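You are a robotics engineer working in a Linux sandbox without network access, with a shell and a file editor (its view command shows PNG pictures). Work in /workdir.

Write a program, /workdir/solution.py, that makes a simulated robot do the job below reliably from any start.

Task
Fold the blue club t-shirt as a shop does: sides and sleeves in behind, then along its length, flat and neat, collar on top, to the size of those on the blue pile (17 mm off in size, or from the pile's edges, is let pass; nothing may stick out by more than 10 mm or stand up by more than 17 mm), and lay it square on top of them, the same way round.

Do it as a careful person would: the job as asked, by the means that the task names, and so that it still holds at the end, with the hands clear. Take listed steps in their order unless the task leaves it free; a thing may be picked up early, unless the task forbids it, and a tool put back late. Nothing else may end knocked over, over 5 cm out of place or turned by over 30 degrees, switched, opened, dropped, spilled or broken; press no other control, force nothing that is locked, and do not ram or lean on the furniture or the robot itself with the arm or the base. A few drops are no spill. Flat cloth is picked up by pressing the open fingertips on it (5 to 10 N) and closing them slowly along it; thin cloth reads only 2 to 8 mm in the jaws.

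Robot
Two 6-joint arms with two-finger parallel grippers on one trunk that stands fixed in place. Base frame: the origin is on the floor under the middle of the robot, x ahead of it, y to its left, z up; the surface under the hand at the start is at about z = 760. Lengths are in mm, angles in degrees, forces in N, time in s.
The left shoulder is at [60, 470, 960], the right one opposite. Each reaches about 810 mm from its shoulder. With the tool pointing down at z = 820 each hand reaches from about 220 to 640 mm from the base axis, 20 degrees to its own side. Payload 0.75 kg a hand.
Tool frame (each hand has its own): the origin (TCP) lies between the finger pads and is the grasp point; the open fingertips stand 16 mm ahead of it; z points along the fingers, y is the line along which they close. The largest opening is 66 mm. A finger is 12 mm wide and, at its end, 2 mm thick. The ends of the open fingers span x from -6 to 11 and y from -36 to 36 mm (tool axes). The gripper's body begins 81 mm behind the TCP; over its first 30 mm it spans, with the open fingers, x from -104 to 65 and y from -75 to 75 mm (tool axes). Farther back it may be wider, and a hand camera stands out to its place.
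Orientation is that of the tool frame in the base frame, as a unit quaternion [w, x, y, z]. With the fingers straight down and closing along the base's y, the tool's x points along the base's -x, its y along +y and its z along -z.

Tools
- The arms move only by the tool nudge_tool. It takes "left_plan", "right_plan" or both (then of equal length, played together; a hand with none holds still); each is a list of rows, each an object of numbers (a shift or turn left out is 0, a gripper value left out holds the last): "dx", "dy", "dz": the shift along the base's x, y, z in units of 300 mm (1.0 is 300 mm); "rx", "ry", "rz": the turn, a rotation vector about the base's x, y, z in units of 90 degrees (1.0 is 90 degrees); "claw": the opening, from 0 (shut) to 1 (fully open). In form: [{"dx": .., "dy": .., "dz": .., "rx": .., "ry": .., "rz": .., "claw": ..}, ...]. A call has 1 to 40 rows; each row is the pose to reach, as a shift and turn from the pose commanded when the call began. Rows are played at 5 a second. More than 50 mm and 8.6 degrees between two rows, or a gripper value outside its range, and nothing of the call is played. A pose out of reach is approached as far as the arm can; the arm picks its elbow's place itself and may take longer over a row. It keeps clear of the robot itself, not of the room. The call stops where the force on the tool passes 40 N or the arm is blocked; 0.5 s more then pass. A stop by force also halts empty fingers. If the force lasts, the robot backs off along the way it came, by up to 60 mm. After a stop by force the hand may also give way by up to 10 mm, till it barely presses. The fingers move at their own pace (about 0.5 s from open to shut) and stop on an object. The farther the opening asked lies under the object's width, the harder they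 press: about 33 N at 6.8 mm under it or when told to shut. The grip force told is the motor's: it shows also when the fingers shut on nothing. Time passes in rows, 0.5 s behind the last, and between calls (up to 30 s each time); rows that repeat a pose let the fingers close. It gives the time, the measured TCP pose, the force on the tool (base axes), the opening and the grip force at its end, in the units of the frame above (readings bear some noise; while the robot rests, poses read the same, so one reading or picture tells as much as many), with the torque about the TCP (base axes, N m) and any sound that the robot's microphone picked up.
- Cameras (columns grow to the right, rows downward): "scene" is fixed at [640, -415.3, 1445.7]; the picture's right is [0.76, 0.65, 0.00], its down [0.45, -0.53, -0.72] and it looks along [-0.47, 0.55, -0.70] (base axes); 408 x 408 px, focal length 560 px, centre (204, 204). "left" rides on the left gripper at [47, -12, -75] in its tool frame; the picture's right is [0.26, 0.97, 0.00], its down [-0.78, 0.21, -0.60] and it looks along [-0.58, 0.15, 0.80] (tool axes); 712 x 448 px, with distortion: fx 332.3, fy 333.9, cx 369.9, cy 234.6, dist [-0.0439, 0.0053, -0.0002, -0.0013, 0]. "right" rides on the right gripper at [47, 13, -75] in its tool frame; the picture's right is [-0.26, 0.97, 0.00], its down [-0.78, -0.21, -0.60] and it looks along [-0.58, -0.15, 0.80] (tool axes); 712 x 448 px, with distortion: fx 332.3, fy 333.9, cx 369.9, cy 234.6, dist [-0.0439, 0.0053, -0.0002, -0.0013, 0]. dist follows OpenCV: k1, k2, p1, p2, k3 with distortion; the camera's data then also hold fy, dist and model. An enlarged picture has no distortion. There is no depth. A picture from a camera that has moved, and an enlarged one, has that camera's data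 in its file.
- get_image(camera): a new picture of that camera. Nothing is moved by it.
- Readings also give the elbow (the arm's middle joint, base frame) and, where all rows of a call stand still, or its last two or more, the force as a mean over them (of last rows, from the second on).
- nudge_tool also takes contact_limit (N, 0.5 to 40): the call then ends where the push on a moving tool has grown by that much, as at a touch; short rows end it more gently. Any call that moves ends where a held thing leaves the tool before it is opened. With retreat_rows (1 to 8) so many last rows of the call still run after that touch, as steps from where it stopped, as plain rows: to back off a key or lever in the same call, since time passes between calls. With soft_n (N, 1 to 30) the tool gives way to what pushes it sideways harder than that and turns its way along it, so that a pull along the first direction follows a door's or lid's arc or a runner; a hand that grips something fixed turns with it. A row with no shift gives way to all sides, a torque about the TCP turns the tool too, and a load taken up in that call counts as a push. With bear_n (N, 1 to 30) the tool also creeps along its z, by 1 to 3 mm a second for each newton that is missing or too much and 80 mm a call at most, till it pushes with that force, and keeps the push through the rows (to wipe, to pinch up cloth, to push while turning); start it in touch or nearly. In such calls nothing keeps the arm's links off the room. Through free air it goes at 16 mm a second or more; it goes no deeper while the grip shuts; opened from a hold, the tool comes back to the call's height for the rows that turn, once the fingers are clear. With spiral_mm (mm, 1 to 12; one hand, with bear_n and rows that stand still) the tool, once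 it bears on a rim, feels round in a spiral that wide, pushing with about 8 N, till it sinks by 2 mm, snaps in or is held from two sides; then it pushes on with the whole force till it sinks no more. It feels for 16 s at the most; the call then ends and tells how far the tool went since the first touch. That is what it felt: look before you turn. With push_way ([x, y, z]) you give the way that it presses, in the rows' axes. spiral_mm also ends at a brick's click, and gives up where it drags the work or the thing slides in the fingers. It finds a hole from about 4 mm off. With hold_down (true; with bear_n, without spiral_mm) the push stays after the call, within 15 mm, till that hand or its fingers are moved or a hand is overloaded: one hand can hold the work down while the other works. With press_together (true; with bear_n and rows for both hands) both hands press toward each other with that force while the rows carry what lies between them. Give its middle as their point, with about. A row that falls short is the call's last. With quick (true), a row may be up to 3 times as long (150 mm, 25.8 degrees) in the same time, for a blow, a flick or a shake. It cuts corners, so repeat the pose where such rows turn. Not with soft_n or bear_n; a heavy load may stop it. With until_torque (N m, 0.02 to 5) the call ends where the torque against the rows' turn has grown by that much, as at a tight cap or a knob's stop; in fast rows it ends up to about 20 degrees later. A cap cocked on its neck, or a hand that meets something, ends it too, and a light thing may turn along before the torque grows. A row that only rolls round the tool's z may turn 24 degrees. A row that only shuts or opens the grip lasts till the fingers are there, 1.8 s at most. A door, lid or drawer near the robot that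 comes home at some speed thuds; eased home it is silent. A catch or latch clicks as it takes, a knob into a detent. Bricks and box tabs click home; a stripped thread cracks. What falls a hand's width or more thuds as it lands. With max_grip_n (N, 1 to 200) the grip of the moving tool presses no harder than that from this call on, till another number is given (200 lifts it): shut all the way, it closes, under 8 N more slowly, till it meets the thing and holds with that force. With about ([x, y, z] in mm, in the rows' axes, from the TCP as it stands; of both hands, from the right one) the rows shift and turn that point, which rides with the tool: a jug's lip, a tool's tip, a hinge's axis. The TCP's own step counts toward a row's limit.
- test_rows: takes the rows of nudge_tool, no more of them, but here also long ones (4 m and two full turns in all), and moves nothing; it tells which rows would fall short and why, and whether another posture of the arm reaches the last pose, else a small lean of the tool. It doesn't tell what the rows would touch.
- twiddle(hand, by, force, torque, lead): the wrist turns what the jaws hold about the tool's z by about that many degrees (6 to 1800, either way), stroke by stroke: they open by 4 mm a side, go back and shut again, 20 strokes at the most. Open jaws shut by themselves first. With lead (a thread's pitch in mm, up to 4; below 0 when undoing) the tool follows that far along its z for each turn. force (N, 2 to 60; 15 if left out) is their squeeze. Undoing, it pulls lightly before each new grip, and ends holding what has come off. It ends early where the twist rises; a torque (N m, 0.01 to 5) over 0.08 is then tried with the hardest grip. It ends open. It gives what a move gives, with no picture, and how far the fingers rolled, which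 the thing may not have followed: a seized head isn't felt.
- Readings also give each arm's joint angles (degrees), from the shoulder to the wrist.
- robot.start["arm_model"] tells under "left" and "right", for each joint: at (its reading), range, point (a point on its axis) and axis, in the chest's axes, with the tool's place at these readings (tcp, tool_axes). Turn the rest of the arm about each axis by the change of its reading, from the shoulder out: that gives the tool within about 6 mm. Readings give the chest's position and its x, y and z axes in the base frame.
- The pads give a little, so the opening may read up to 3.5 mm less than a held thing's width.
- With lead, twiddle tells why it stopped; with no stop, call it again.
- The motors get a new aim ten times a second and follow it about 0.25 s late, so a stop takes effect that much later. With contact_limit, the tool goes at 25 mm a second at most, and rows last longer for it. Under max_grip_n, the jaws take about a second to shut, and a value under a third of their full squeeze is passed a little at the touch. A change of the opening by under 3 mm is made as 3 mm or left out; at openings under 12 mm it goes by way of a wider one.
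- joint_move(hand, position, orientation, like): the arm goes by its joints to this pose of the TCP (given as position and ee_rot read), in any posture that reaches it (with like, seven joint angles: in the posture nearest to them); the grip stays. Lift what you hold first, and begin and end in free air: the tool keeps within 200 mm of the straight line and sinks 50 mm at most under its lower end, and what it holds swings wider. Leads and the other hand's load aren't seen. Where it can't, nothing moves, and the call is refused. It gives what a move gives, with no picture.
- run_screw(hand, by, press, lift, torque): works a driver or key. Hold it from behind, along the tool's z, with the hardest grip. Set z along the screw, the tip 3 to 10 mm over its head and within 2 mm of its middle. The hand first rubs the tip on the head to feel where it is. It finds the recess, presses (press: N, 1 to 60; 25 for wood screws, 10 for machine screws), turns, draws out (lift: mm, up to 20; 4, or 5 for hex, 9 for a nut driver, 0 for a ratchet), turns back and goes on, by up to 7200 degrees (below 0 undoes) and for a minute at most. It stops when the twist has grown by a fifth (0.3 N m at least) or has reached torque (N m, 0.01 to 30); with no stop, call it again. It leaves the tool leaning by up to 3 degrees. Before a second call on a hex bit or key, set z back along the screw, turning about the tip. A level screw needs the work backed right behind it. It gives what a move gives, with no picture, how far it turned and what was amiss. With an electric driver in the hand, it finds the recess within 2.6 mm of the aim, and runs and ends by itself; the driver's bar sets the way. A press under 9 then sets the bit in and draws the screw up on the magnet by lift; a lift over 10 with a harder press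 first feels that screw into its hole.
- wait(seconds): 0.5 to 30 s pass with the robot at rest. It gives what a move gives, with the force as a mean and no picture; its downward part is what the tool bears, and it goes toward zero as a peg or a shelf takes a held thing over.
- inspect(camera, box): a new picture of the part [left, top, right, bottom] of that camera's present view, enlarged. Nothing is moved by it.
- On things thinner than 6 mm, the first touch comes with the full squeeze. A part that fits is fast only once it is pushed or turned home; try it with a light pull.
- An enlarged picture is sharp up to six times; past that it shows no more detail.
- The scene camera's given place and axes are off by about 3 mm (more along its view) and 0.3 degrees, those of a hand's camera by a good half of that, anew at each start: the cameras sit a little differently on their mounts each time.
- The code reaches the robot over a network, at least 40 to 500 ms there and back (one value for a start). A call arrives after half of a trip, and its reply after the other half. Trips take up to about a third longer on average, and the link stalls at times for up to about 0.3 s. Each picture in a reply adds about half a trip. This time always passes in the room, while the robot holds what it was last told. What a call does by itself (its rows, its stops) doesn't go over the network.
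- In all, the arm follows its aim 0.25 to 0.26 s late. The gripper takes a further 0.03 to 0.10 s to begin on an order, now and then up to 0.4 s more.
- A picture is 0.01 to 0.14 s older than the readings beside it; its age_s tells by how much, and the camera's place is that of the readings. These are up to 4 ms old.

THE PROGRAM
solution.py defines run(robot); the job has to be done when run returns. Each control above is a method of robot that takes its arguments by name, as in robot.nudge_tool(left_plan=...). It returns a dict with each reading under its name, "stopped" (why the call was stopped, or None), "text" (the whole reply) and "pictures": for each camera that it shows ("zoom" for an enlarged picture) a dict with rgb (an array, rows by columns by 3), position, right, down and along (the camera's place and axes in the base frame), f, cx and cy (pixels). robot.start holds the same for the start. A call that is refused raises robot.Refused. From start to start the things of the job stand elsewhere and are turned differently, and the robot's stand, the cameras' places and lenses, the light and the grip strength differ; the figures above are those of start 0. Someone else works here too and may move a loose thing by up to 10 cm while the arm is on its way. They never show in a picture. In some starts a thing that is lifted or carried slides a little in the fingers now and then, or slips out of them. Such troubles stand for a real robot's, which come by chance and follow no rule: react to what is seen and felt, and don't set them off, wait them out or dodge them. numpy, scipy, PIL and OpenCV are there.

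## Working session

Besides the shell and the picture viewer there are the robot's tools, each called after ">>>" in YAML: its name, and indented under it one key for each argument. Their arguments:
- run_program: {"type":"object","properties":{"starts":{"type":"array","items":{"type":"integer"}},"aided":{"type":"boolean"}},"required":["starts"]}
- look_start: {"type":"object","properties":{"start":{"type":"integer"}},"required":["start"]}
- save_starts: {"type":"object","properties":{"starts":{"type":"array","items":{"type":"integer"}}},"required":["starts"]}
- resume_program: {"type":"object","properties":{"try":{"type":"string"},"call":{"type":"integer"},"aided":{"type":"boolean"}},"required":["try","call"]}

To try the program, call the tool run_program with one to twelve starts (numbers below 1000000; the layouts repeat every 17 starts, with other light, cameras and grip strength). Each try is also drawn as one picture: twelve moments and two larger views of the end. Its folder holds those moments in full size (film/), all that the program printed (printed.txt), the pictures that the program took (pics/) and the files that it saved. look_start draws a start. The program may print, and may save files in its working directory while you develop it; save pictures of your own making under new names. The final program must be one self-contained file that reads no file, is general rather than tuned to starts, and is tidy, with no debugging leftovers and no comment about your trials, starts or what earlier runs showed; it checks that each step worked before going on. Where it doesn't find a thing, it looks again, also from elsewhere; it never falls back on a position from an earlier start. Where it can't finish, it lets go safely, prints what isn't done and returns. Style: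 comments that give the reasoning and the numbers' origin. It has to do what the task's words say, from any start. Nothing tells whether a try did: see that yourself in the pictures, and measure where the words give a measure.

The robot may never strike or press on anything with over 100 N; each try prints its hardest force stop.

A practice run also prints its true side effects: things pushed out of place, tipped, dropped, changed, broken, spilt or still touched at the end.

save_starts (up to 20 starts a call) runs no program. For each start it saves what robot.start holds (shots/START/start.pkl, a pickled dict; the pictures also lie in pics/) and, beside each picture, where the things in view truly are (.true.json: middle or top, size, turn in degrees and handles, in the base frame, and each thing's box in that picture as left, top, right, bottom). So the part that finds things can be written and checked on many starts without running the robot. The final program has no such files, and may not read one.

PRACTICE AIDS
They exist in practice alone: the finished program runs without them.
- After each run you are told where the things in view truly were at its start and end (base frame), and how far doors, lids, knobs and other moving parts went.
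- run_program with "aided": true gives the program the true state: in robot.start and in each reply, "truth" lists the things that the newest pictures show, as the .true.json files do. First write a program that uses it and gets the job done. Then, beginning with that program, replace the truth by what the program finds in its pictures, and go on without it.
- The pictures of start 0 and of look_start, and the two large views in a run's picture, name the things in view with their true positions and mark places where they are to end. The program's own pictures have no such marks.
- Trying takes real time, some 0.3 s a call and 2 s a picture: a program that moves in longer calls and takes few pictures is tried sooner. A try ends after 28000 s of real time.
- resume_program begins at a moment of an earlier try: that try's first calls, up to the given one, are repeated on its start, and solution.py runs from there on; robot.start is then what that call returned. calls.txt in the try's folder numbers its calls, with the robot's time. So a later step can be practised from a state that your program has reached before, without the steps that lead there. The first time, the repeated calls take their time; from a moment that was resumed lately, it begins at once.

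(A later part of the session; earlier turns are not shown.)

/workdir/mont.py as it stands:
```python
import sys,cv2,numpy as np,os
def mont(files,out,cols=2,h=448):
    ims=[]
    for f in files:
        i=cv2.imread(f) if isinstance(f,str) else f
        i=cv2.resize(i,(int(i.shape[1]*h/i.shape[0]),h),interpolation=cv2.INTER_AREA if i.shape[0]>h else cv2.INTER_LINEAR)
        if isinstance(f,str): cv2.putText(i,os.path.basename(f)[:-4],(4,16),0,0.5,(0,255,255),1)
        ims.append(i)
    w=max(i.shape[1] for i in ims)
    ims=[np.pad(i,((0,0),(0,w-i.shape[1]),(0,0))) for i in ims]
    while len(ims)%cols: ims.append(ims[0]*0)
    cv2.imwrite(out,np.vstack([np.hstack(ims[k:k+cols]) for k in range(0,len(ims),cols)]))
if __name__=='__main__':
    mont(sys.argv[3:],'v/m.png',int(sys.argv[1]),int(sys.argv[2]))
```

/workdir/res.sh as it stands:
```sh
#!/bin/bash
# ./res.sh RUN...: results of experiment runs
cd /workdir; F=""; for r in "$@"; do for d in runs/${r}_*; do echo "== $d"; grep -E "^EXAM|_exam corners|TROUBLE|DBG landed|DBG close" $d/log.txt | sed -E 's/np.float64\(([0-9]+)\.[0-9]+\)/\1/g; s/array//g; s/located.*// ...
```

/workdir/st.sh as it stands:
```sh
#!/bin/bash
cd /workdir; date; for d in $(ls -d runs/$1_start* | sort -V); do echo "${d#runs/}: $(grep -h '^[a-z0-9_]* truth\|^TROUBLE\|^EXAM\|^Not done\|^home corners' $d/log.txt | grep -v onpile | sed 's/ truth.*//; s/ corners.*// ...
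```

>>> run_program:
  starts: [51,52,53,55,57,58,60,62,63,64,66,67]
  aided: true

```text
start 51: the program ran to its end; ended at 667 s after 249 calls; force stops 0; side effects: none; picture: runs/056_start51/film.png
truly, at the start (base frame, mm): blue club t-shirt middle [469.0, 9.0, 782.0], its own corners (two of the hem, then the upper outer ends) [[516.0, 38.0, 763.0], [466.0, 3.0, 762.0], [429.0, 66.0, 761.0], [527.0, -99.0, 762.0]], the middle of its top edge [428.0, -32.0, 762.0], 22% lying open; folded club t-shirt middle [572.0, 216.0, 791.0], turned -89.0 degrees; folded club t-shirt middle [582.0, 219.0, 770.0], turned -92.0 degrees
truly, at the end (base frame, mm): blue club t-shirt middle [394.0, -106.0, 774.0], its own corners (two of the hem, then the upper outer ends) [[378.0, -175.0, 770.0], [440.0, -202.0, 768.0], [374.0, -144.0, 777.0], [408.0, -158.0, 765.0]], the middle of its top edge [393.0, -212.0, 762.0], 26% lying open
truly, parts that move: clipper lever turns from 0 (shut) to 16 (open) degrees: -0 at the start, -0 to -0 on the way, -0 at the end

start 52: the program ran to its end; ended at 980 s after 376 calls; force stops 0; side effects: none; picture: runs/056_start52/film.png
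truly, at the start (base frame, mm): blue club t-shirt middle [395.0, 77.0, 782.0], its own corners (two of the hem, then the upper outer ends) [[450.0, 80.0, 763.0], [389.0, 73.0, 762.0], [389.0, 147.0, 761.0], [392.0, -46.0, 761.0]], the middle of its top edge [340.0, 62.0, 762.0], 22% lying open; folded club t-shirt middle [445.0, 362.0, 791.0], turned -61.0 degrees; folded club t-shirt middle [451.0, 366.0, 770.0], turned -64.0 degrees
truly, at the end (base frame, mm): blue club t-shirt middle [443.0, 366.0, 815.0], its own corners (two of the hem, then the upper outer ends) [[509.0, 428.0, 803.0], [521.0, 327.0, 808.0], [513.0, 427.0, 816.0], [494.0, 408.0, 827.0]], the middle of its top edge [526.0, 446.0, 786.0], 29% lying open; folded club t-shirt middle [430.0, 359.0, 791.0], turned -63.0 degrees
truly, parts that move: clipper lever turns from 0 (shut) to 16 (open) degrees: -0 at the start, -0 to -0 on the way, -0 at the end; pliers handle turns from 0 (shut) to 32 (open) degrees: -0 at the start, -0 to -0 on the way, -0 at the end

start 53: the program ran to its end; ended at 626 s after 232 calls; force stops 0; side effects: none; picture: runs/056_start53/film.png
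truly, at the start (base frame, mm): blue club t-shirt middle [405.0, 153.0, 782.0], its own corners (two of the hem, then the upper outer ends) [[442.0, 194.0, 763.0], [404.0, 146.0, 762.0], [351.0, 196.0, 761.0], [492.0, 65.0, 762.0]], the middle of its top edge [377.0, 102.0, 762.0], 22% lying open; folded club t-shirt middle [506.0, 416.0, 791.0], turned -65.0 degrees; folded club t-shirt middle [513.0, 422.0, 770.0], turned -68.0 degrees
truly, at the end (base frame, mm): blue club t-shirt middle [485.0, 425.0, 815.0], its own corners (two of the hem, then the upper outer ends) [[541.0, 510.0, 809.0], [591.0, 385.0, 806.0], [521.0, 428.0, 815.0], [541.0, 467.0, 821.0]], the middle of its top edge [592.0, 467.0, 803.0], 29% lying open
truly, parts that move: clipper lever turns from 0 (shut) to 16 (open) degrees: -0 at the start, -0 to -0 on the way, -0 at the end; pliers handle turns from 0 (shut) to 32 (open) degrees: -0 at the start, -0 to -0 on the way, -0 at the end

start 55: the program ran to its end; ended at 719 s after 257 calls; force stops 0; side effects: none; picture: runs/056_start55/film.png
truly, at the start (base frame, mm): blue club t-shirt middle [406.0, 44.0, 782.0], its own corners (two of the hem, then the upper outer ends) [[444.0, 84.0, 763.0], [404.0, 37.0, 762.0], [353.0, 90.0, 761.0], [488.0, -47.0, 762.0]], the middle of its top edge [376.0, -5.0, 762.0], 22% lying open; folded club t-shirt middle [464.0, 293.0, 791.0], turned -117.0 degrees; folded club t-shirt middle [473.0, 297.0, 770.0], turned -120.0 degrees
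truly, at the end (base frame, mm): blue club t-shirt middle [451.0, 299.0, 816.0], its own corners (two of the hem, then the upper outer ends) [[579.0, 304.0, 812.0], [526.0, 239.0, 819.0], [474.0, 296.0, 806.0], [517.0, 305.0, 821.0]], the middle of its top edge [552.0, 263.0, 809.0], 27% lying open
truly, parts that move: pliers handle turns from 0 (shut) to 32 (open) degrees: -0 at the start, -0 to -0 on the way, -0 at the end; clipper lever turns from 0 (shut) to 16 (open) degrees: -0 at the start, -0 to -0 on the way, -0 at the end

start 57: the program ran to its end; ended at 807 s after 348 calls; force stops 0; side effects: none; picture: runs/056_start57/film.png
truly, at the start (base frame, mm): blue club t-shirt middle [382.0, -31.0, 782.0], its own corners (two of the hem, then the upper outer ends) [[434.0, -14.0, 763.0], [377.0, -36.0, 762.0], [358.0, 35.0, 761.0], [410.0, -150.0, 762.0]], the middle of its top edge [332.0, -59.0, 762.0], 22% lying open; folded club t-shirt middle [427.0, 360.0, 791.0], turned -92.0 degrees; folded club t-shirt middle [437.0, 360.0, 770.0], turned -95.0 degrees
truly, at the end (base frame, mm): blue club t-shirt middle [380.0, -191.0, 767.0], its own corners (two of the hem, then the upper outer ends) [[244.0, -417.0, 768.0], [434.0, -230.0, 774.0], [261.0, 37.0, 777.0], [579.0, -312.0, 768.0]], the middle of its top edge [488.0, -71.0, 766.0], 63% lying open; folded club t-shirt middle [428.0, 358.0, 791.0], turned -91.0 degrees
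truly, parts that move: pliers handle turns from 0 (shut) to 32 (open) degrees: -0 at the start, -0 to -0 on the way, -0 at the end

start 58: the program ran to its end; ended at 757 s after 305 calls; force stops 0; side effects: none; picture: runs/056_start58/film.png
truly, at the start (base frame, mm): blue club t-shirt middle [445.0, -115.0, 782.0], its own corners (two of the hem, then the upper outer ends) [[493.0, -87.0, 763.0], [442.0, -121.0, 762.0], [407.0, -57.0, 761.0], [501.0, -225.0, 762.0]], the middle of its top edge [403.0, -154.0, 762.0], 22% lying open; folded club t-shirt middle [476.0, 192.0, 791.0], turned -103.0 degrees; folded club t-shirt middle [485.0, 191.0, 770.0], turned -106.0 degrees
truly, at the end (base frame, mm): blue club t-shirt middle [459.0, 191.0, 817.0], its own corners (two of the hem, then the upper outer ends) [[566.0, 187.0, 816.0], [524.0, 110.0, 813.0], [492.0, 193.0, 806.0], [521.0, 207.0, 826.0]], the middle of its top edge [578.0, 184.0, 812.0], 26% lying open

start 60: the program ran to its end; ended at 432 s after 179 calls; force stops 0; side effects: none; picture: runs/056_start60/film.png
truly, at the start (base frame, mm): blue club t-shirt middle [440.0, -72.0, 782.0], its own corners (two of the hem, then the upper outer ends) [[494.0, -60.0, 763.0], [435.0, -76.0, 762.0], [422.0, -4.0, 761.0], [459.0, -193.0, 762.0]], the middle of its top edge [388.0, -96.0, 762.0], 22% lying open; folded club t-shirt middle [474.0, 309.0, 791.0], turned -114.0 degrees; folded club t-shirt middle [483.0, 314.0, 770.0], turned -116.0 degrees
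truly, at the end (base frame, mm): blue club t-shirt middle [467.0, 317.0, 815.0], its own corners (two of the hem, then the upper outer ends) [[565.0, 317.0, 811.0], [536.0, 237.0, 811.0], [537.0, 318.0, 811.0], [494.0, 262.0, 826.0]], the middle of its top edge [574.0, 289.0, 803.0], 27% lying open
truly, parts that move: pliers handle turns from 0 (shut) to 32 (open) degrees: -0 at the start, -0 to -0 on the way, -0 at the end; clipper lever turns from 0 (shut) to 16 (open) degrees: -0 at the start, -0 to -0 on the way, -0 at the end

start 62: the program ran to its end; ended at 659 s after 244 calls; force stops 0; side effects: none; picture: runs/056_start62/film.png
truly, at the start (base frame, mm): blue club t-shirt middle [362.0, -17.0, 782.0], its own corners (two of the hem, then the upper outer ends) [[413.0, 4.0, 763.0], [357.0, -22.0, 762.0], [332.0, 47.0, 761.0], [400.0, -134.0, 762.0]], the middle of its top edge [314.0, -50.0, 762.0], 22% lying open; folded club t-shirt middle [484.0, 356.0, 791.0], turned -76.0 degrees; folded club t-shirt middle [494.0, 369.0, 770.0], turned -78.0 degrees
truly, at the end (base frame, mm): blue club t-shirt middle [337.0, -201.0, 768.0], its own corners (two of the hem, then the upper outer ends) [[264.0, 69.0, 772.0], [493.0, -116.0, 762.0], [302.0, -404.0, 766.0], [491.0, -168.0, 761.0]], the middle of its top edge [323.0, -368.0, 763.0], 51% lying open

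start 63: the program ran to its end; ended at 748 s after 305 calls; force stops 0; side effects: none; picture: runs/056_start63/film.png
truly, at the start (base frame, mm): blue club t-shirt middle [456.0, -50.0, 782.0], its own corners (two of the hem, then the upper outer ends) [[507.0, -28.0, 763.0], [451.0, -55.0, 762.0], [425.0, 13.0, 761.0], [495.0, -166.0, 762.0]], the middle of its top edge [409.0, -83.0, 762.0], 22% lying open; folded club t-shirt middle [488.0, 257.0, 791.0], turned -72.0 degrees; folded club t-shirt middle [497.0, 267.0, 770.0], turned -74.0 degrees
truly, at the end (base frame, mm): blue club t-shirt middle [402.0, -193.0, 769.0], its own corners (two of the hem, then the upper outer ends) [[313.0, -423.0, 775.0], [460.0, -243.0, 782.0], [370.0, 13.0, 761.0], [599.0, -274.0, 766.0]], the middle of its top edge [468.0, -57.0, 763.0], 54% lying open
truly, parts that move: clipper lever turns from 0 (shut) to 16 (open) degrees: -0 at the start, -0 to -0 on the way, -0 at the end; pliers handle turns from 0 (shut) to 32 (open) degrees: -0 at the start, -0 to -0 on the way, -0 at the end

start 64: the program ran to its end; ended at 618 s after 240 calls; force stops 0; side effects: none; picture: runs/056_start64/film.png
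truly, at the start (base frame, mm): blue club t-shirt middle [498.0, 87.0, 782.0], its own corners (two of the hem, then the upper outer ends) [[543.0, 119.0, 763.0], [495.0, 80.0, 762.0], [454.0, 141.0, 761.0], [563.0, -18.0, 762.0]], the middle of its top edge [460.0, 44.0, 762.0], 22% lying open; folded club t-shirt middle [594.0, 359.0, 791.0], turned -64.0 degrees
truly, at the end (base frame, mm): blue club t-shirt middle [452.0, -156.0, 771.0], its own corners (two of the hem, then the upper outer ends) [[402.0, 17.0, 768.0], [492.0, 57.0, 781.0], [422.0, -240.0, 794.0], [445.0, -283.0, 766.0]], the middle of its top edge [442.0, -353.0, 762.0], 43% lying open

start 66: the program ran to its end; ended at 628 s after 202 calls; force stops 0; side effects: none; picture: runs/056_start66/film.png
truly, at the start (base frame, mm): blue club t-shirt middle [538.0, -133.0, 782.0], its own corners (two of the hem, then the upper outer ends) [[593.0, -129.0, 763.0], [532.0, -137.0, 762.0], [529.0, -63.0, 761.0], [539.0, -256.0, 762.0]], the middle of its top edge [483.0, -150.0, 762.0], 22% lying open; folded club t-shirt middle [566.0, 252.0, 791.0], turned -95.0 degrees; folded club t-shirt middle [576.0, 250.0, 770.0], turned -98.0 degrees
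truly, at the end (base frame, mm): blue club t-shirt middle [455.0, -190.0, 767.0], its own corners (two of the hem, then the upper outer ends) [[367.0, 84.0, 765.0], [534.0, -136.0, 776.0], [356.0, -419.0, 781.0], [664.0, -93.0, 768.0]], the middle of its top edge [542.0, -329.0, 762.0], 66% lying open

start 67: the program ran to its end; ended at 643 s after 228 calls; force stops 0; side effects: none; picture: runs/056_start67/film.png
truly, at the start (base frame, mm): blue club t-shirt middle [414.0, 24.0, 782.0], its own corners (two of the hem, then the upper outer ends) [[463.0, 50.0, 763.0], [410.0, 18.0, 762.0], [378.0, 84.0, 761.0], [464.0, -88.0, 762.0]], the middle of its top edge [370.0, -13.0, 762.0], 22% lying open; folded club t-shirt middle [532.0, 238.0, 791.0], turned -116.0 degrees; folded club t-shirt middle [541.0, 242.0, 770.0], turned -119.0 degrees
truly, at the end (base frame, mm): blue club t-shirt middle [424.0, -184.0, 766.0], its own corners (two of the hem, then the upper outer ends) [[551.0, 47.0, 762.0], [272.0, 19.0, 767.0], [309.0, -331.0, 783.0], [659.0, -267.0, 761.0]], the middle of its top edge [417.0, -347.0, 762.0], 87% lying open
```

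```bash
cd /workdir && ./st.sh 056; ./res.sh 056 2>&1 | grep -v "DBG landed" | cut -c1-200
```

```text
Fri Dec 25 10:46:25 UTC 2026
056_start51: 66_line 103_line 138_open 183_turn 233_turn 282_turn 330_turn 380_turn 434_turn 484_turn 516_strip 549_packet 592_ready ('the cloth is out of 615_trouble 629_ready ('the cloth is out of Not done: the shirt does not lie folded on the pile as asked (the cloth is out of home 

056_start52: 68_line 100_line 138_open 184_line 224_open 278_turn 360_turn 414_turn 462_turn 514_turn 549_strip 587_packet 664_ready 723_exam 760_exam 796_exam ("the shirt's edges are off the pile's by [ 32.  16. -14.   4.] mm") 814_trouble 841_exam 875_exam 910_exam ("the shirt's edges are off the pile's by [ 28.   4. -10.  20.] mm") Not done: the shirt does not lie folded on the pile as asked (the shirt's edges are off th home 

056_start53: 67_line 103_line 142_open 181_open 229_turn 274_turn 330_turn 368_strip 410_packet 490_ready 553_exam home 

056_start55: 69_line 101_line 138_open 188_turn 230_line 267_open 320_turn 365_line 405_open 449_turn 498_turn 533_strip 570_packet 618_ready 681_exam home 

056_start57: 63_line 97_line 138_open 191_turn 223_strip 263_packet 314_ready 378_exam 413_exam 447_exam ("the shirt's edges are off the pile's by [14. 20. -8. 12.] mm") 464_trouble 489_exam 520_exam 551_exam ("the shirt's edges are off the pile's by [14. 18. -8. 14.] mm") 567_trouble ('the cloth has slipped from the right hand') 607_trouble 658_off 703_line 733_line 767_open ('the shirt has not come to lie flat') Not done: the shirt does not lie folded on the pile as asked (the shirt has not come to li home 

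056_start58: 63_line 95_line 134_open 175_line 207_open 248_open 294_turn 349_turn 395_turn 437_turn 468_strip ('the sides are not folded in straight') 489_trouble 522_packet 559_ready 617_exam 650_exam 685_exam ("the shirt's edges are off the pile's by [ -4.   6. -18.   4.] mm") 701_trouble 725_exam ("the shirt's edges are off the pile's by [ -4.   6. -18.   4.] mm") Not done: the shirt does not lie folded on the pile as asked (the shirt's edges are off th home 

056_start60: 61_line 94_line 127_open 176_turn 209_strip 246_packet 296_ready 354_exam 390_exam home 

056_start62: 65_line 98_line 133_open 167_open 208_turn 254_turn 303_turn 351_turn 402_turn 439_strip ('the sides are not folded in straight') 459_trouble ('the sides are not folded in straight') 478_trouble 516_line 546_open 587_line 619_line 649_open ('the shirt has not come to lie flat') Not done: the shirt does not lie folded on the pile as asked (the shirt has not come to li home 

056_start63: 63_line 97_line 134_open 186_turn 220_strip 260_packet 336_ready 400_exam 441_exam ("the shirt's edges are off the pile's by [-10.   2.  -2.  10.] mm") 461_trouble 491_exam ("the shirt's edges are off the pile's by [-10.   0.  -2.   8.] mm") 511_trouble 573_off 622_line 650_line 684_open ('the shirt has not come to lie flat') Not done: the shirt does not lie folded on the pile as asked (the shirt has not come to li home 

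056_start64: 59_line 92_line 126_open 162_open 202_line 229_open 271_line 299_line 332_open 382_line 421_open 455_open 493_turn 538_turn 565_strip ('the sides are not folded in straight') 586_trouble ('the sides are not folded in straight') 608_trouble ('the shirt has not come to lie flat') Not done: the shirt does not lie folded on the pile as asked (the shirt has not come to li home 

056_start66: 68_line 105_line 151_open 205_turn 257_turn 313_turn 355_strip ('the sides are not folded in straight') 383_trouble ('the sides are not folded in straight') 411_trouble 454_line 495_open 537_line 573_line 616_open ('the shirt has not come to lie flat') Not done: the shirt does not lie folded on the pile as asked (the shirt has not come to li home 

056_start67: 64_line 98_line 136_open 175_line 208_open ('the cloth is out of 271_trouble 306_line 337_line 377_open 427_turn 476_turn 555_turn 632_turn ('the shirt has not come to lie flat') Not done: the shirt does not lie folded on the pile as asked (the shirt has not come to li home 

== runs/056_start51
DBG close 7.512053277181508 [328.2 116.3 949.9] [445.5 124.7 950.1]
TROUBLE t=592 Trouble('the cloth is out of reach')
TROUBLE t=629 Trouble('the cloth is out of reach')
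ls: cannot access 'runs/056_start51/*_exam.png': No such file or directory
== runs/056_start52
EXAM 0723_exam reach [148. 100. 100. 110.] tags [4. 0. 0. 2.] h 40.0 cork [-32.  18.] askew 13.1 far [-25, -10, 20, 39] 
0723_exam corners [[-92.0, 81.0], [-94.0, -79.0], [132.0, -46.0], [125.0, 94.0]] own [[98.0, 33.0], [68.0, -57.0], [102.0, 28.0], [76.0, 19.0]] neck [123.4  38.7] top 39.0
EXAM 0760_exam reach [146. 100. 100. 110.] tags [2. 0. 0. 6.] h 40.0 cork [-32.  18.] askew 13.4 far [-21, -14, 20, 39] 
0760_exam corners [[-93.0, 81.0], [-93.0, -79.0], [132.0, -46.0], [125.0, 94.0]] own [[98.0, 33.0], [66.0, -61.0], [102.0, 29.0], [76.0, 20.0]] neck [123.4  38.7] top 39.0
EXAM 0796_exam reach [146. 110. 100.  98.] tags [0. 0. 0. 2.] h 38.0 cork [-34.  26.] askew 15.2 far [-6, -16, -4, 42] 
0796_exam corners [[-92.0, 81.0], [-92.0, -80.0], [134.0, -46.0], [126.0, 94.0]] own [[99.0, 31.0], [67.0, -61.0], [103.0, 29.0], [77.0, 20.0]] neck [123.9  39.4] top 39.0
TROUBLE t=796 Trouble("the shirt's edges are off the pile's by [ 32.  16. -14.   4.] mm")
EXAM 0841_exam reach [148. 108. 100.  98.] tags [2. 0. 0. 2.] h 38.0 cork [-34.  26.] askew 15.1 far [-8, -22, -3, 42] 
0841_exam corners [[-92.0, 81.0], [-92.0, -80.0], [134.0, -46.0], [126.0, 94.0]] own [[99.0, 31.0], [67.0, -61.0], [103.0, 29.0], [77.0, 20.0]] neck [123.9  39.4] top 39.0
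EXAM 0875_exam reach [142.  98. 104. 116.] tags [0. 0. 0. 2.] h 38.0 cork [-36.  13.] askew 11.4 far [-27, -22, 30, 34] 
0875_exam corners [[-92.0, 78.0], [-87.0, -88.0], [138.0, -45.0], [99.0, 111.0]] own [[98.0, 27.0], [65.0, -66.0], [102.0, 23.0], [76.0, 14.0]] neck [123.3  35.7] top 38.0
EXAM 0910_exam reach [142.  98. 104. 114.] tags [2. 0. 0. 2.] h 38.0 cork [-36.  13.] askew 11.8 far [-28, -20, 25, 32] 
0910_exam corners [[-92.0, 79.0], [-94.0, -83.0], [138.0, -45.0], [99.0, 111.0]] own [[98.0, 27.0], [65.0, -65.0], [102.0, 23.0], [76.0, 15.0]] neck [122.3  35.8] top 39.0
TROUBLE t=910 Trouble("the shirt's edges are off the pile's by [ 28.   4. -10.  20.] mm")
== runs/056_start53
EXAM 0553_exam reach [110. 104. 112.  94.] tags [0. 2. 0. 2.] h 36.0 cork [-50.   8.] askew 1.5 far [-29, -40, -29, -49] 
0553_exam corners [[-111.0, 86.0], [-102.0, -95.0], [105.0, -77.0], [86.0, 100.0]] own [[72.0, 65.0], [76.0, -70.0], [25.0, -5.0], [56.0, 24.0]] neck [104.5   7.5] top 36.0
== runs/056_start55
EXAM 0681_exam reach [116.  98. 106.  98.] tags [4. 2. 4. 0.] h 38.0 cork [-60.   4.] askew 1.5 far [59, -47, 57, 64] 
0681_exam corners [[-105.0, -80.0], [82.0, -99.0], [105.0, 88.0], [-103.0, 82.0]] own [[109.0, 59.0], [88.0, -22.0], [17.0, 9.0], [52.0, 34.0]] neck [101.7  10.6] top 38.0
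== runs/056_start57
EXAM 0378_exam reach [130. 116. 108. 106.] tags [4. 0. 0. 0.] h 40.0 cork [-43. -12.] askew 1.1 far [40, -54, -12, 56] 
0378_exam corners [[-103.0, 74.0], [-87.0, -95.0], [119.0, -86.0], [84.0, 114.0]] own [[87.0, 103.0], [92.0, -78.0], [17.0, 25.0], [84.0, 29.0]] neck [123.6  -7.5] top 38.0
EXAM 0413_exam reach [128. 114. 108. 106.] tags [2. 0. 0. 0.] h 40.0 cork [-44. -12.] askew 0.3 far [34, -60, -9, 55] 
0413_exam corners [[-88.0, -95.0], [118.0, -87.0], [76.0, 115.0], [-102.0, 75.0]] own [[84.0, 101.0], [92.0, -78.0], [17.0, 24.0], [85.0, 26.0]] neck [122.7  -9.6] top 40.0
EXAM 0447_exam reach [128. 114. 106. 106.] tags [2. 0. 0. 0.] h 40.0 cork [-43. -12.] askew 0.2 far [35, -58, -4, 58] 
0447_exam corners [[-88.0, -95.0], [118.0, -87.0], [76.0, 115.0], [-101.0, 75.0]] own [[84.0, 102.0], [92.0, -79.0], [17.0, 24.0], [85.0, 26.0]] neck [122.7  -9.6] top 40.0
TROUBLE t=447 Trouble("the shirt's edges are off the pile's by [14. 20. -8. 12.] mm")
EXAM 0489_exam reach [128. 114. 106. 106.] tags [2. 0. 0. 0.] h 42.0 cork [-42. -12.] askew 0.3 far [35, -58, -5, 57] 
0489_exam corners [[-88.0, -95.0], [118.0, -87.0], [76.0, 115.0], [-101.0, 75.0]] own [[84.0, 102.0], [92.0, -79.0], [17.0, 24.0], [85.0, 26.0]] neck [122.7  -9.6] top 40.0
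EXAM 0520_exam reach [128. 114. 106. 106.] tags [2. 2. 0. 0.] h 40.0 cork [-43. -12.] askew 0.0 far [34, -59, -4, 56] 
0520_exam corners [[-88.0, -95.0], [118.0, -88.0], [76.0, 114.0], [-101.0, 75.0]] own [[85.0, 102.0], [92.0, -79.0], [17.0, 24.0], [85.0, 26.0]] neck [122.7 -10.6] top 40.0
EXAM 0551_exam reach [128. 112. 106. 108.] tags [2. 0. 0. 0.] h 42.0 cork [-44. -14.] askew 1.1 far [29, -60, 0, 56] 
0551_exam corners [[-88.0, -95.0], [118.0, -87.0], [68.0, 122.0], [-101.0, 74.0]] own [[85.0, 103.0], [93.0, -79.0], [16.0, 24.0], [85.0, 26.0]] neck [123.  -10.4] top 40.0
TROUBLE t=551 Trouble("the shirt's edges are off the pile's by [14. 18. -8. 14.] mm")
TROUBLE t=592 Trouble('the cloth has slipped from the right hand')
TROUBLE t=767 Trouble('the shirt has not come to lie flat')
== runs/056_start58
TROUBLE t=468 Trouble('the sides are not folded in straight')
EXAM 0617_exam reach [112.  88. 102. 112.] tags [2. 0. 0. 6.] h 40.0 cork [-64.   8.] askew 1.3 far [51, -4, 65, 49] 
0617_exam corners [[-106.0, 87.0], [-111.0, -76.0], [59.0, -108.0], [96.0, 91.0]] own [[96.0, 15.0], [67.0, -68.0], [22.0, 9.0], [48.0, 27.0]] neck [107.3  14.1] top 41.0
EXAM 0650_exam reach [106. 100. 118.  98.] tags [ 0.  0. 14.  4.] h 40.0 cork [-68.   8.] askew 7.2 far [-5, -49, -67, 52] 
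0650_exam corners [[-105.0, 87.0], [-113.0, -76.0], [54.0, -111.0], [97.0, 88.0]] own [[96.0, 12.0], [65.0, -71.0], [21.0, 7.0], [48.0, 26.0]] neck [106.9  10.4] top 41.0
EXAM 0685_exam reach [110. 100.  96.  98.] tags [0. 0. 2. 4.] h 40.0 cork [-62.   6.] askew 8.5 far [-19, -53, 3, 57] 
0685_exam corners [[-102.0, 84.0], [-109.0, -79.0], [56.0, -112.0], [97.0, 88.0]] own [[97.0, 13.0], [68.0, -71.0], [23.0, 6.0], [49.0, 25.0]] neck [109.1  11.1] top 41.0
TROUBLE t=685 Trouble("the shirt's edges are off the pile's by [ -4.   6. -18.   4.] mm")
EXAM 0725_exam reach [110. 100.  96.  98.] tags [0. 0. 4. 4.] h 40.0 cork [-62.   6.] askew 8.4 far [-18, -53, 30, 57] 
0725_exam corners [[-102.0, 84.0], [-109.0, -79.0], [56.0, -112.0], [97.0, 88.0]] own [[97.0, 13.0], [68.0, -71.0], [23.0, 6.0], [49.0, 25.0]] neck [109.1  11.1] top 41.0
TROUBLE t=725 Trouble("the shirt's edges are off the pile's by [ -4.   6. -18.   4.] mm")
== runs/056_start60
EXAM 0354_exam reach [112. 102. 112.  92.] tags [0. 0. 0. 0.] h 34.0 cork [-48.   8.] askew 4.2 far [-39, -64, -37, 31] 
0354_exam corners [[-115.0, 74.0], [-92.0, -88.0], [108.0, -76.0], [90.0, 107.0]] own [[86.0, 43.0], [89.0, -46.0], [60.0, 30.0], [42.0, -38.0]] neck [103.9  19.3] top 34.0
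EXAM 0390_exam reach [112.  92. 112.  94.] tags [0. 0. 0. 2.] h 36.0 cork [-48.   8.] askew 2.8 far [-21, -51, -38, 44] 
0390_exam corners [[-114.0, 74.0], [-93.0, -89.0], [108.0, -77.0], [98.0, 92.0]] own [[85.0, 39.0], [89.0, -46.0], [60.0, 29.0], [42.0, -39.0]] neck [105.1  16.4] top 34.0
== runs/056_start62
TROUBLE t=439 Trouble('the sides are not folded in straight')
TROUBLE t=459 Trouble('the sides are not folded in straight')
TROUBLE t=649 Trouble('the shirt has not come to lie flat')
ls: cannot access 'runs/056_start62/*_exam.png': No such file or directory
== runs/056_start63
EXAM 0400_exam reach [104.  94. 116. 104.] tags [0. 0. 0. 2.] h 40.0 cork [-56.   0.] askew -5.5 far [-15, -38, 38, 46] 
0400_exam corners [[-101.0, 83.0], [-109.0, -90.0], [96.0, -84.0], [76.0, 96.0]] own [[99.0, 56.0], [76.0, -69.0], [6.0, 21.0], [41.0, 20.0]] neck [95.9 -4.7] top 40.0
EXAM 0441_exam reach [104.  96. 112. 104.] tags [0. 2. 0. 0.] h 40.0 cork [-54.  -2.] askew -3.2 far [-8, -43, 68, 47] 
0441_exam corners [[-100.0, 83.0], [-106.0, -90.0], [97.0, -83.0], [77.0, 97.0]] own [[99.0, 57.0], [77.0, -69.0], [6.0, 21.0], [42.0, 20.0]] neck [96.  -3.7] top 40.0
TROUBLE t=441 Trouble("the shirt's edges are off the pile's by [-10.   2.  -2.  10.] mm")
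EXAM 0491_exam reach [104.  94. 112. 102.] tags [0. 0. 0. 0.] h 38.0 cork [-54.  -2.] askew -3.1 far [-10, -38, 67, 43] 
0491_exam corners [[-100.0, 83.0], [-106.0, -90.0], [97.0, -83.0], [77.0, 97.0]] own [[99.0, 57.0], [77.0, -69.0], [6.0, 21.0], [42.0, 20.0]] neck [96.  -3.7] top 40.0
TROUBLE t=491 Trouble("the shirt's edges are off the pile's by [-10.   0.  -2.   8.] mm")
TROUBLE t=684 Trouble('the shirt has not come to lie flat')
== runs/056_start64
TROUBLE t=565 Trouble('the sides are not folded in straight')
TROUBLE t=586 Trouble('the sides are not folded in straight')
TROUBLE t=608 Trouble('the shirt has not come to lie flat')
ls: cannot access 'runs/056_start64/*_exam.png': No such file or directory
== runs/056_start66
TROUBLE t=355 Trouble('the sides are not folded in straight')
TROUBLE t=383 Trouble('the sides are not folded in straight')
TROUBLE t=616 Trouble('the shirt has not come to lie flat')
ls: cannot access 'runs/056_start66/*_exam.png': No such file or directory
== runs/056_start67
TROUBLE t=244 Trouble('the cloth is out of reach')
TROUBLE t=632 Trouble('the shirt has not come to lie flat')
ls: cannot access 'runs/056_start67/*_exam.png': No such file or directory
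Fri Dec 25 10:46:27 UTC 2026
```

```bash
cd /workdir && cp v/m.png v/a.png; python3 crop.py '*_strip' 056 0 280 -470 50 1.2 3 51 52 53 55 57 58 60 62 63 64 66 && cp v/m.png v/b.png; python3 crop.py '*_packet' 056 10 290 -300 20 1.5 4 51 52 53 55 57 58 60 63; cp v/m.png v/c.png; for d in runs/056_start*; do echo $d; grep -h "DBG far\|DBG strip" $d/log.txt | uniq | cut -c1-130 | head -2; done
```

```text
runs/056_start51
DBG far hold [ 21.5 302.2] [144.8 228.2] fold [ 89.  118.5]
DBG strip [395.1 -14.2] 274 widths [140.5 157.5 175.5 176.  178.  175.  172.5] hem [ 1. -8. -1. -2. -6.] collar [403.5 413.  411.5
runs/056_start52
DBG far hold [ 26.8 287.4] [139. 219.] fold [80.  94.7]
DBG strip [400.8 -26.3] 273 widths [142.  153.5 163.5 171.  175.  172.  167.5] hem [-7.  -1.  -1.5  1.5  3. ] collar [391.  406.  
runs/056_start53
DBG far hold [ 22.6 310.5] [143.9 220.3] fold [ 89.  105.9]
DBG strip [405.9 -31.1] 272 widths [173.  179.5 181.  182.5 175.  178.5 172.5] hem [-11.   -5.5  -7.5  -3.5   2.5] collar [405.  4
runs/056_start55
DBG far hold [ 17.7 305.1] [150.3 236.4] fold [ 86.4 103. ]
DBG strip [403.9 -35.7] 272 widths [152.5 161.5 161.  166.  173.5 179.5 180. ] hem [-14.  -11.5 -10.5 -12.5 -10.5] collar [409.5 4
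runs/056_start57
DBG far hold [ 19.1 294.9] [147.8 212.3] fold [86.4 97.4]
DBG strip [414.  -28.5] 272 widths [164.5 166.  169.  169.  167.5 166.  168. ] hem [-2.5 -1.5 -2.  -1.  -1.5] collar [407.5 416.  
runs/056_start58
DBG far hold [ 22.  303.8] [144.7 236.3] fold [ 82.6 111.9]
DBG strip [393.1 -30.1] 274 widths [134.5 149.5 163.5 171.  174.  168.  159. ] hem [-4.5 -1.   2.5 -1.5  0.5] collar [396.5 415.  
runs/056_start60
DBG far hold [ 19.7 314.2] [141.5 234.8] fold [ 89.  109.8]
DBG strip [390.2 -30.6] 275 widths [143.  157.  168.  172.  169.5 174.  177.5] hem [ 1.   0.5  2.   0.  -1.5] collar [402.5 413.  
runs/056_start62
DBG far hold [ 28.5 279. ] [146.9 237.9] fold [ 84.7 120.6]
DBG strip [391.7 -33.1] 275 widths [120.  142.5 164.5 175.5 180.  185.  173.5] hem [-7.  -9.  -0.5  5.  45.5] collar [403.5 409.5 
runs/056_start63
DBG far hold [ 21.6 283. ] [143.7 230.1] fold [ 89.  108.7]
DBG strip [406.5 -31.4] 274 widths [162.  172.5 178.5 180.  178.5 177.  168.5] hem [-6.  -2.5  4.   1.5 -0.5] collar [390.  412.  
runs/056_start64
DBG far hold [ 25.7 286.7] [151.3 233.7] fold [ 85.5 124. ]
DBG strip [445.8  57.5] 272 widths [128.5 144.5 149.5 149.5 155.5 156.  157. ] hem [ 28.  -11.5  -7.5  -6.5   2. ] collar [410.5 4
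runs/056_start66
DBG far hold [ 21.7 289.8] [152.6 224.4] fold [ 89.  118.2]
DBG strip [423.9   0. ] 274 widths [119.5 132.  135.  148.5 159.  165.  159. ] hem [ 53.  -16.5  -8.   -4.    2. ] collar [407.  4
runs/056_start67
```

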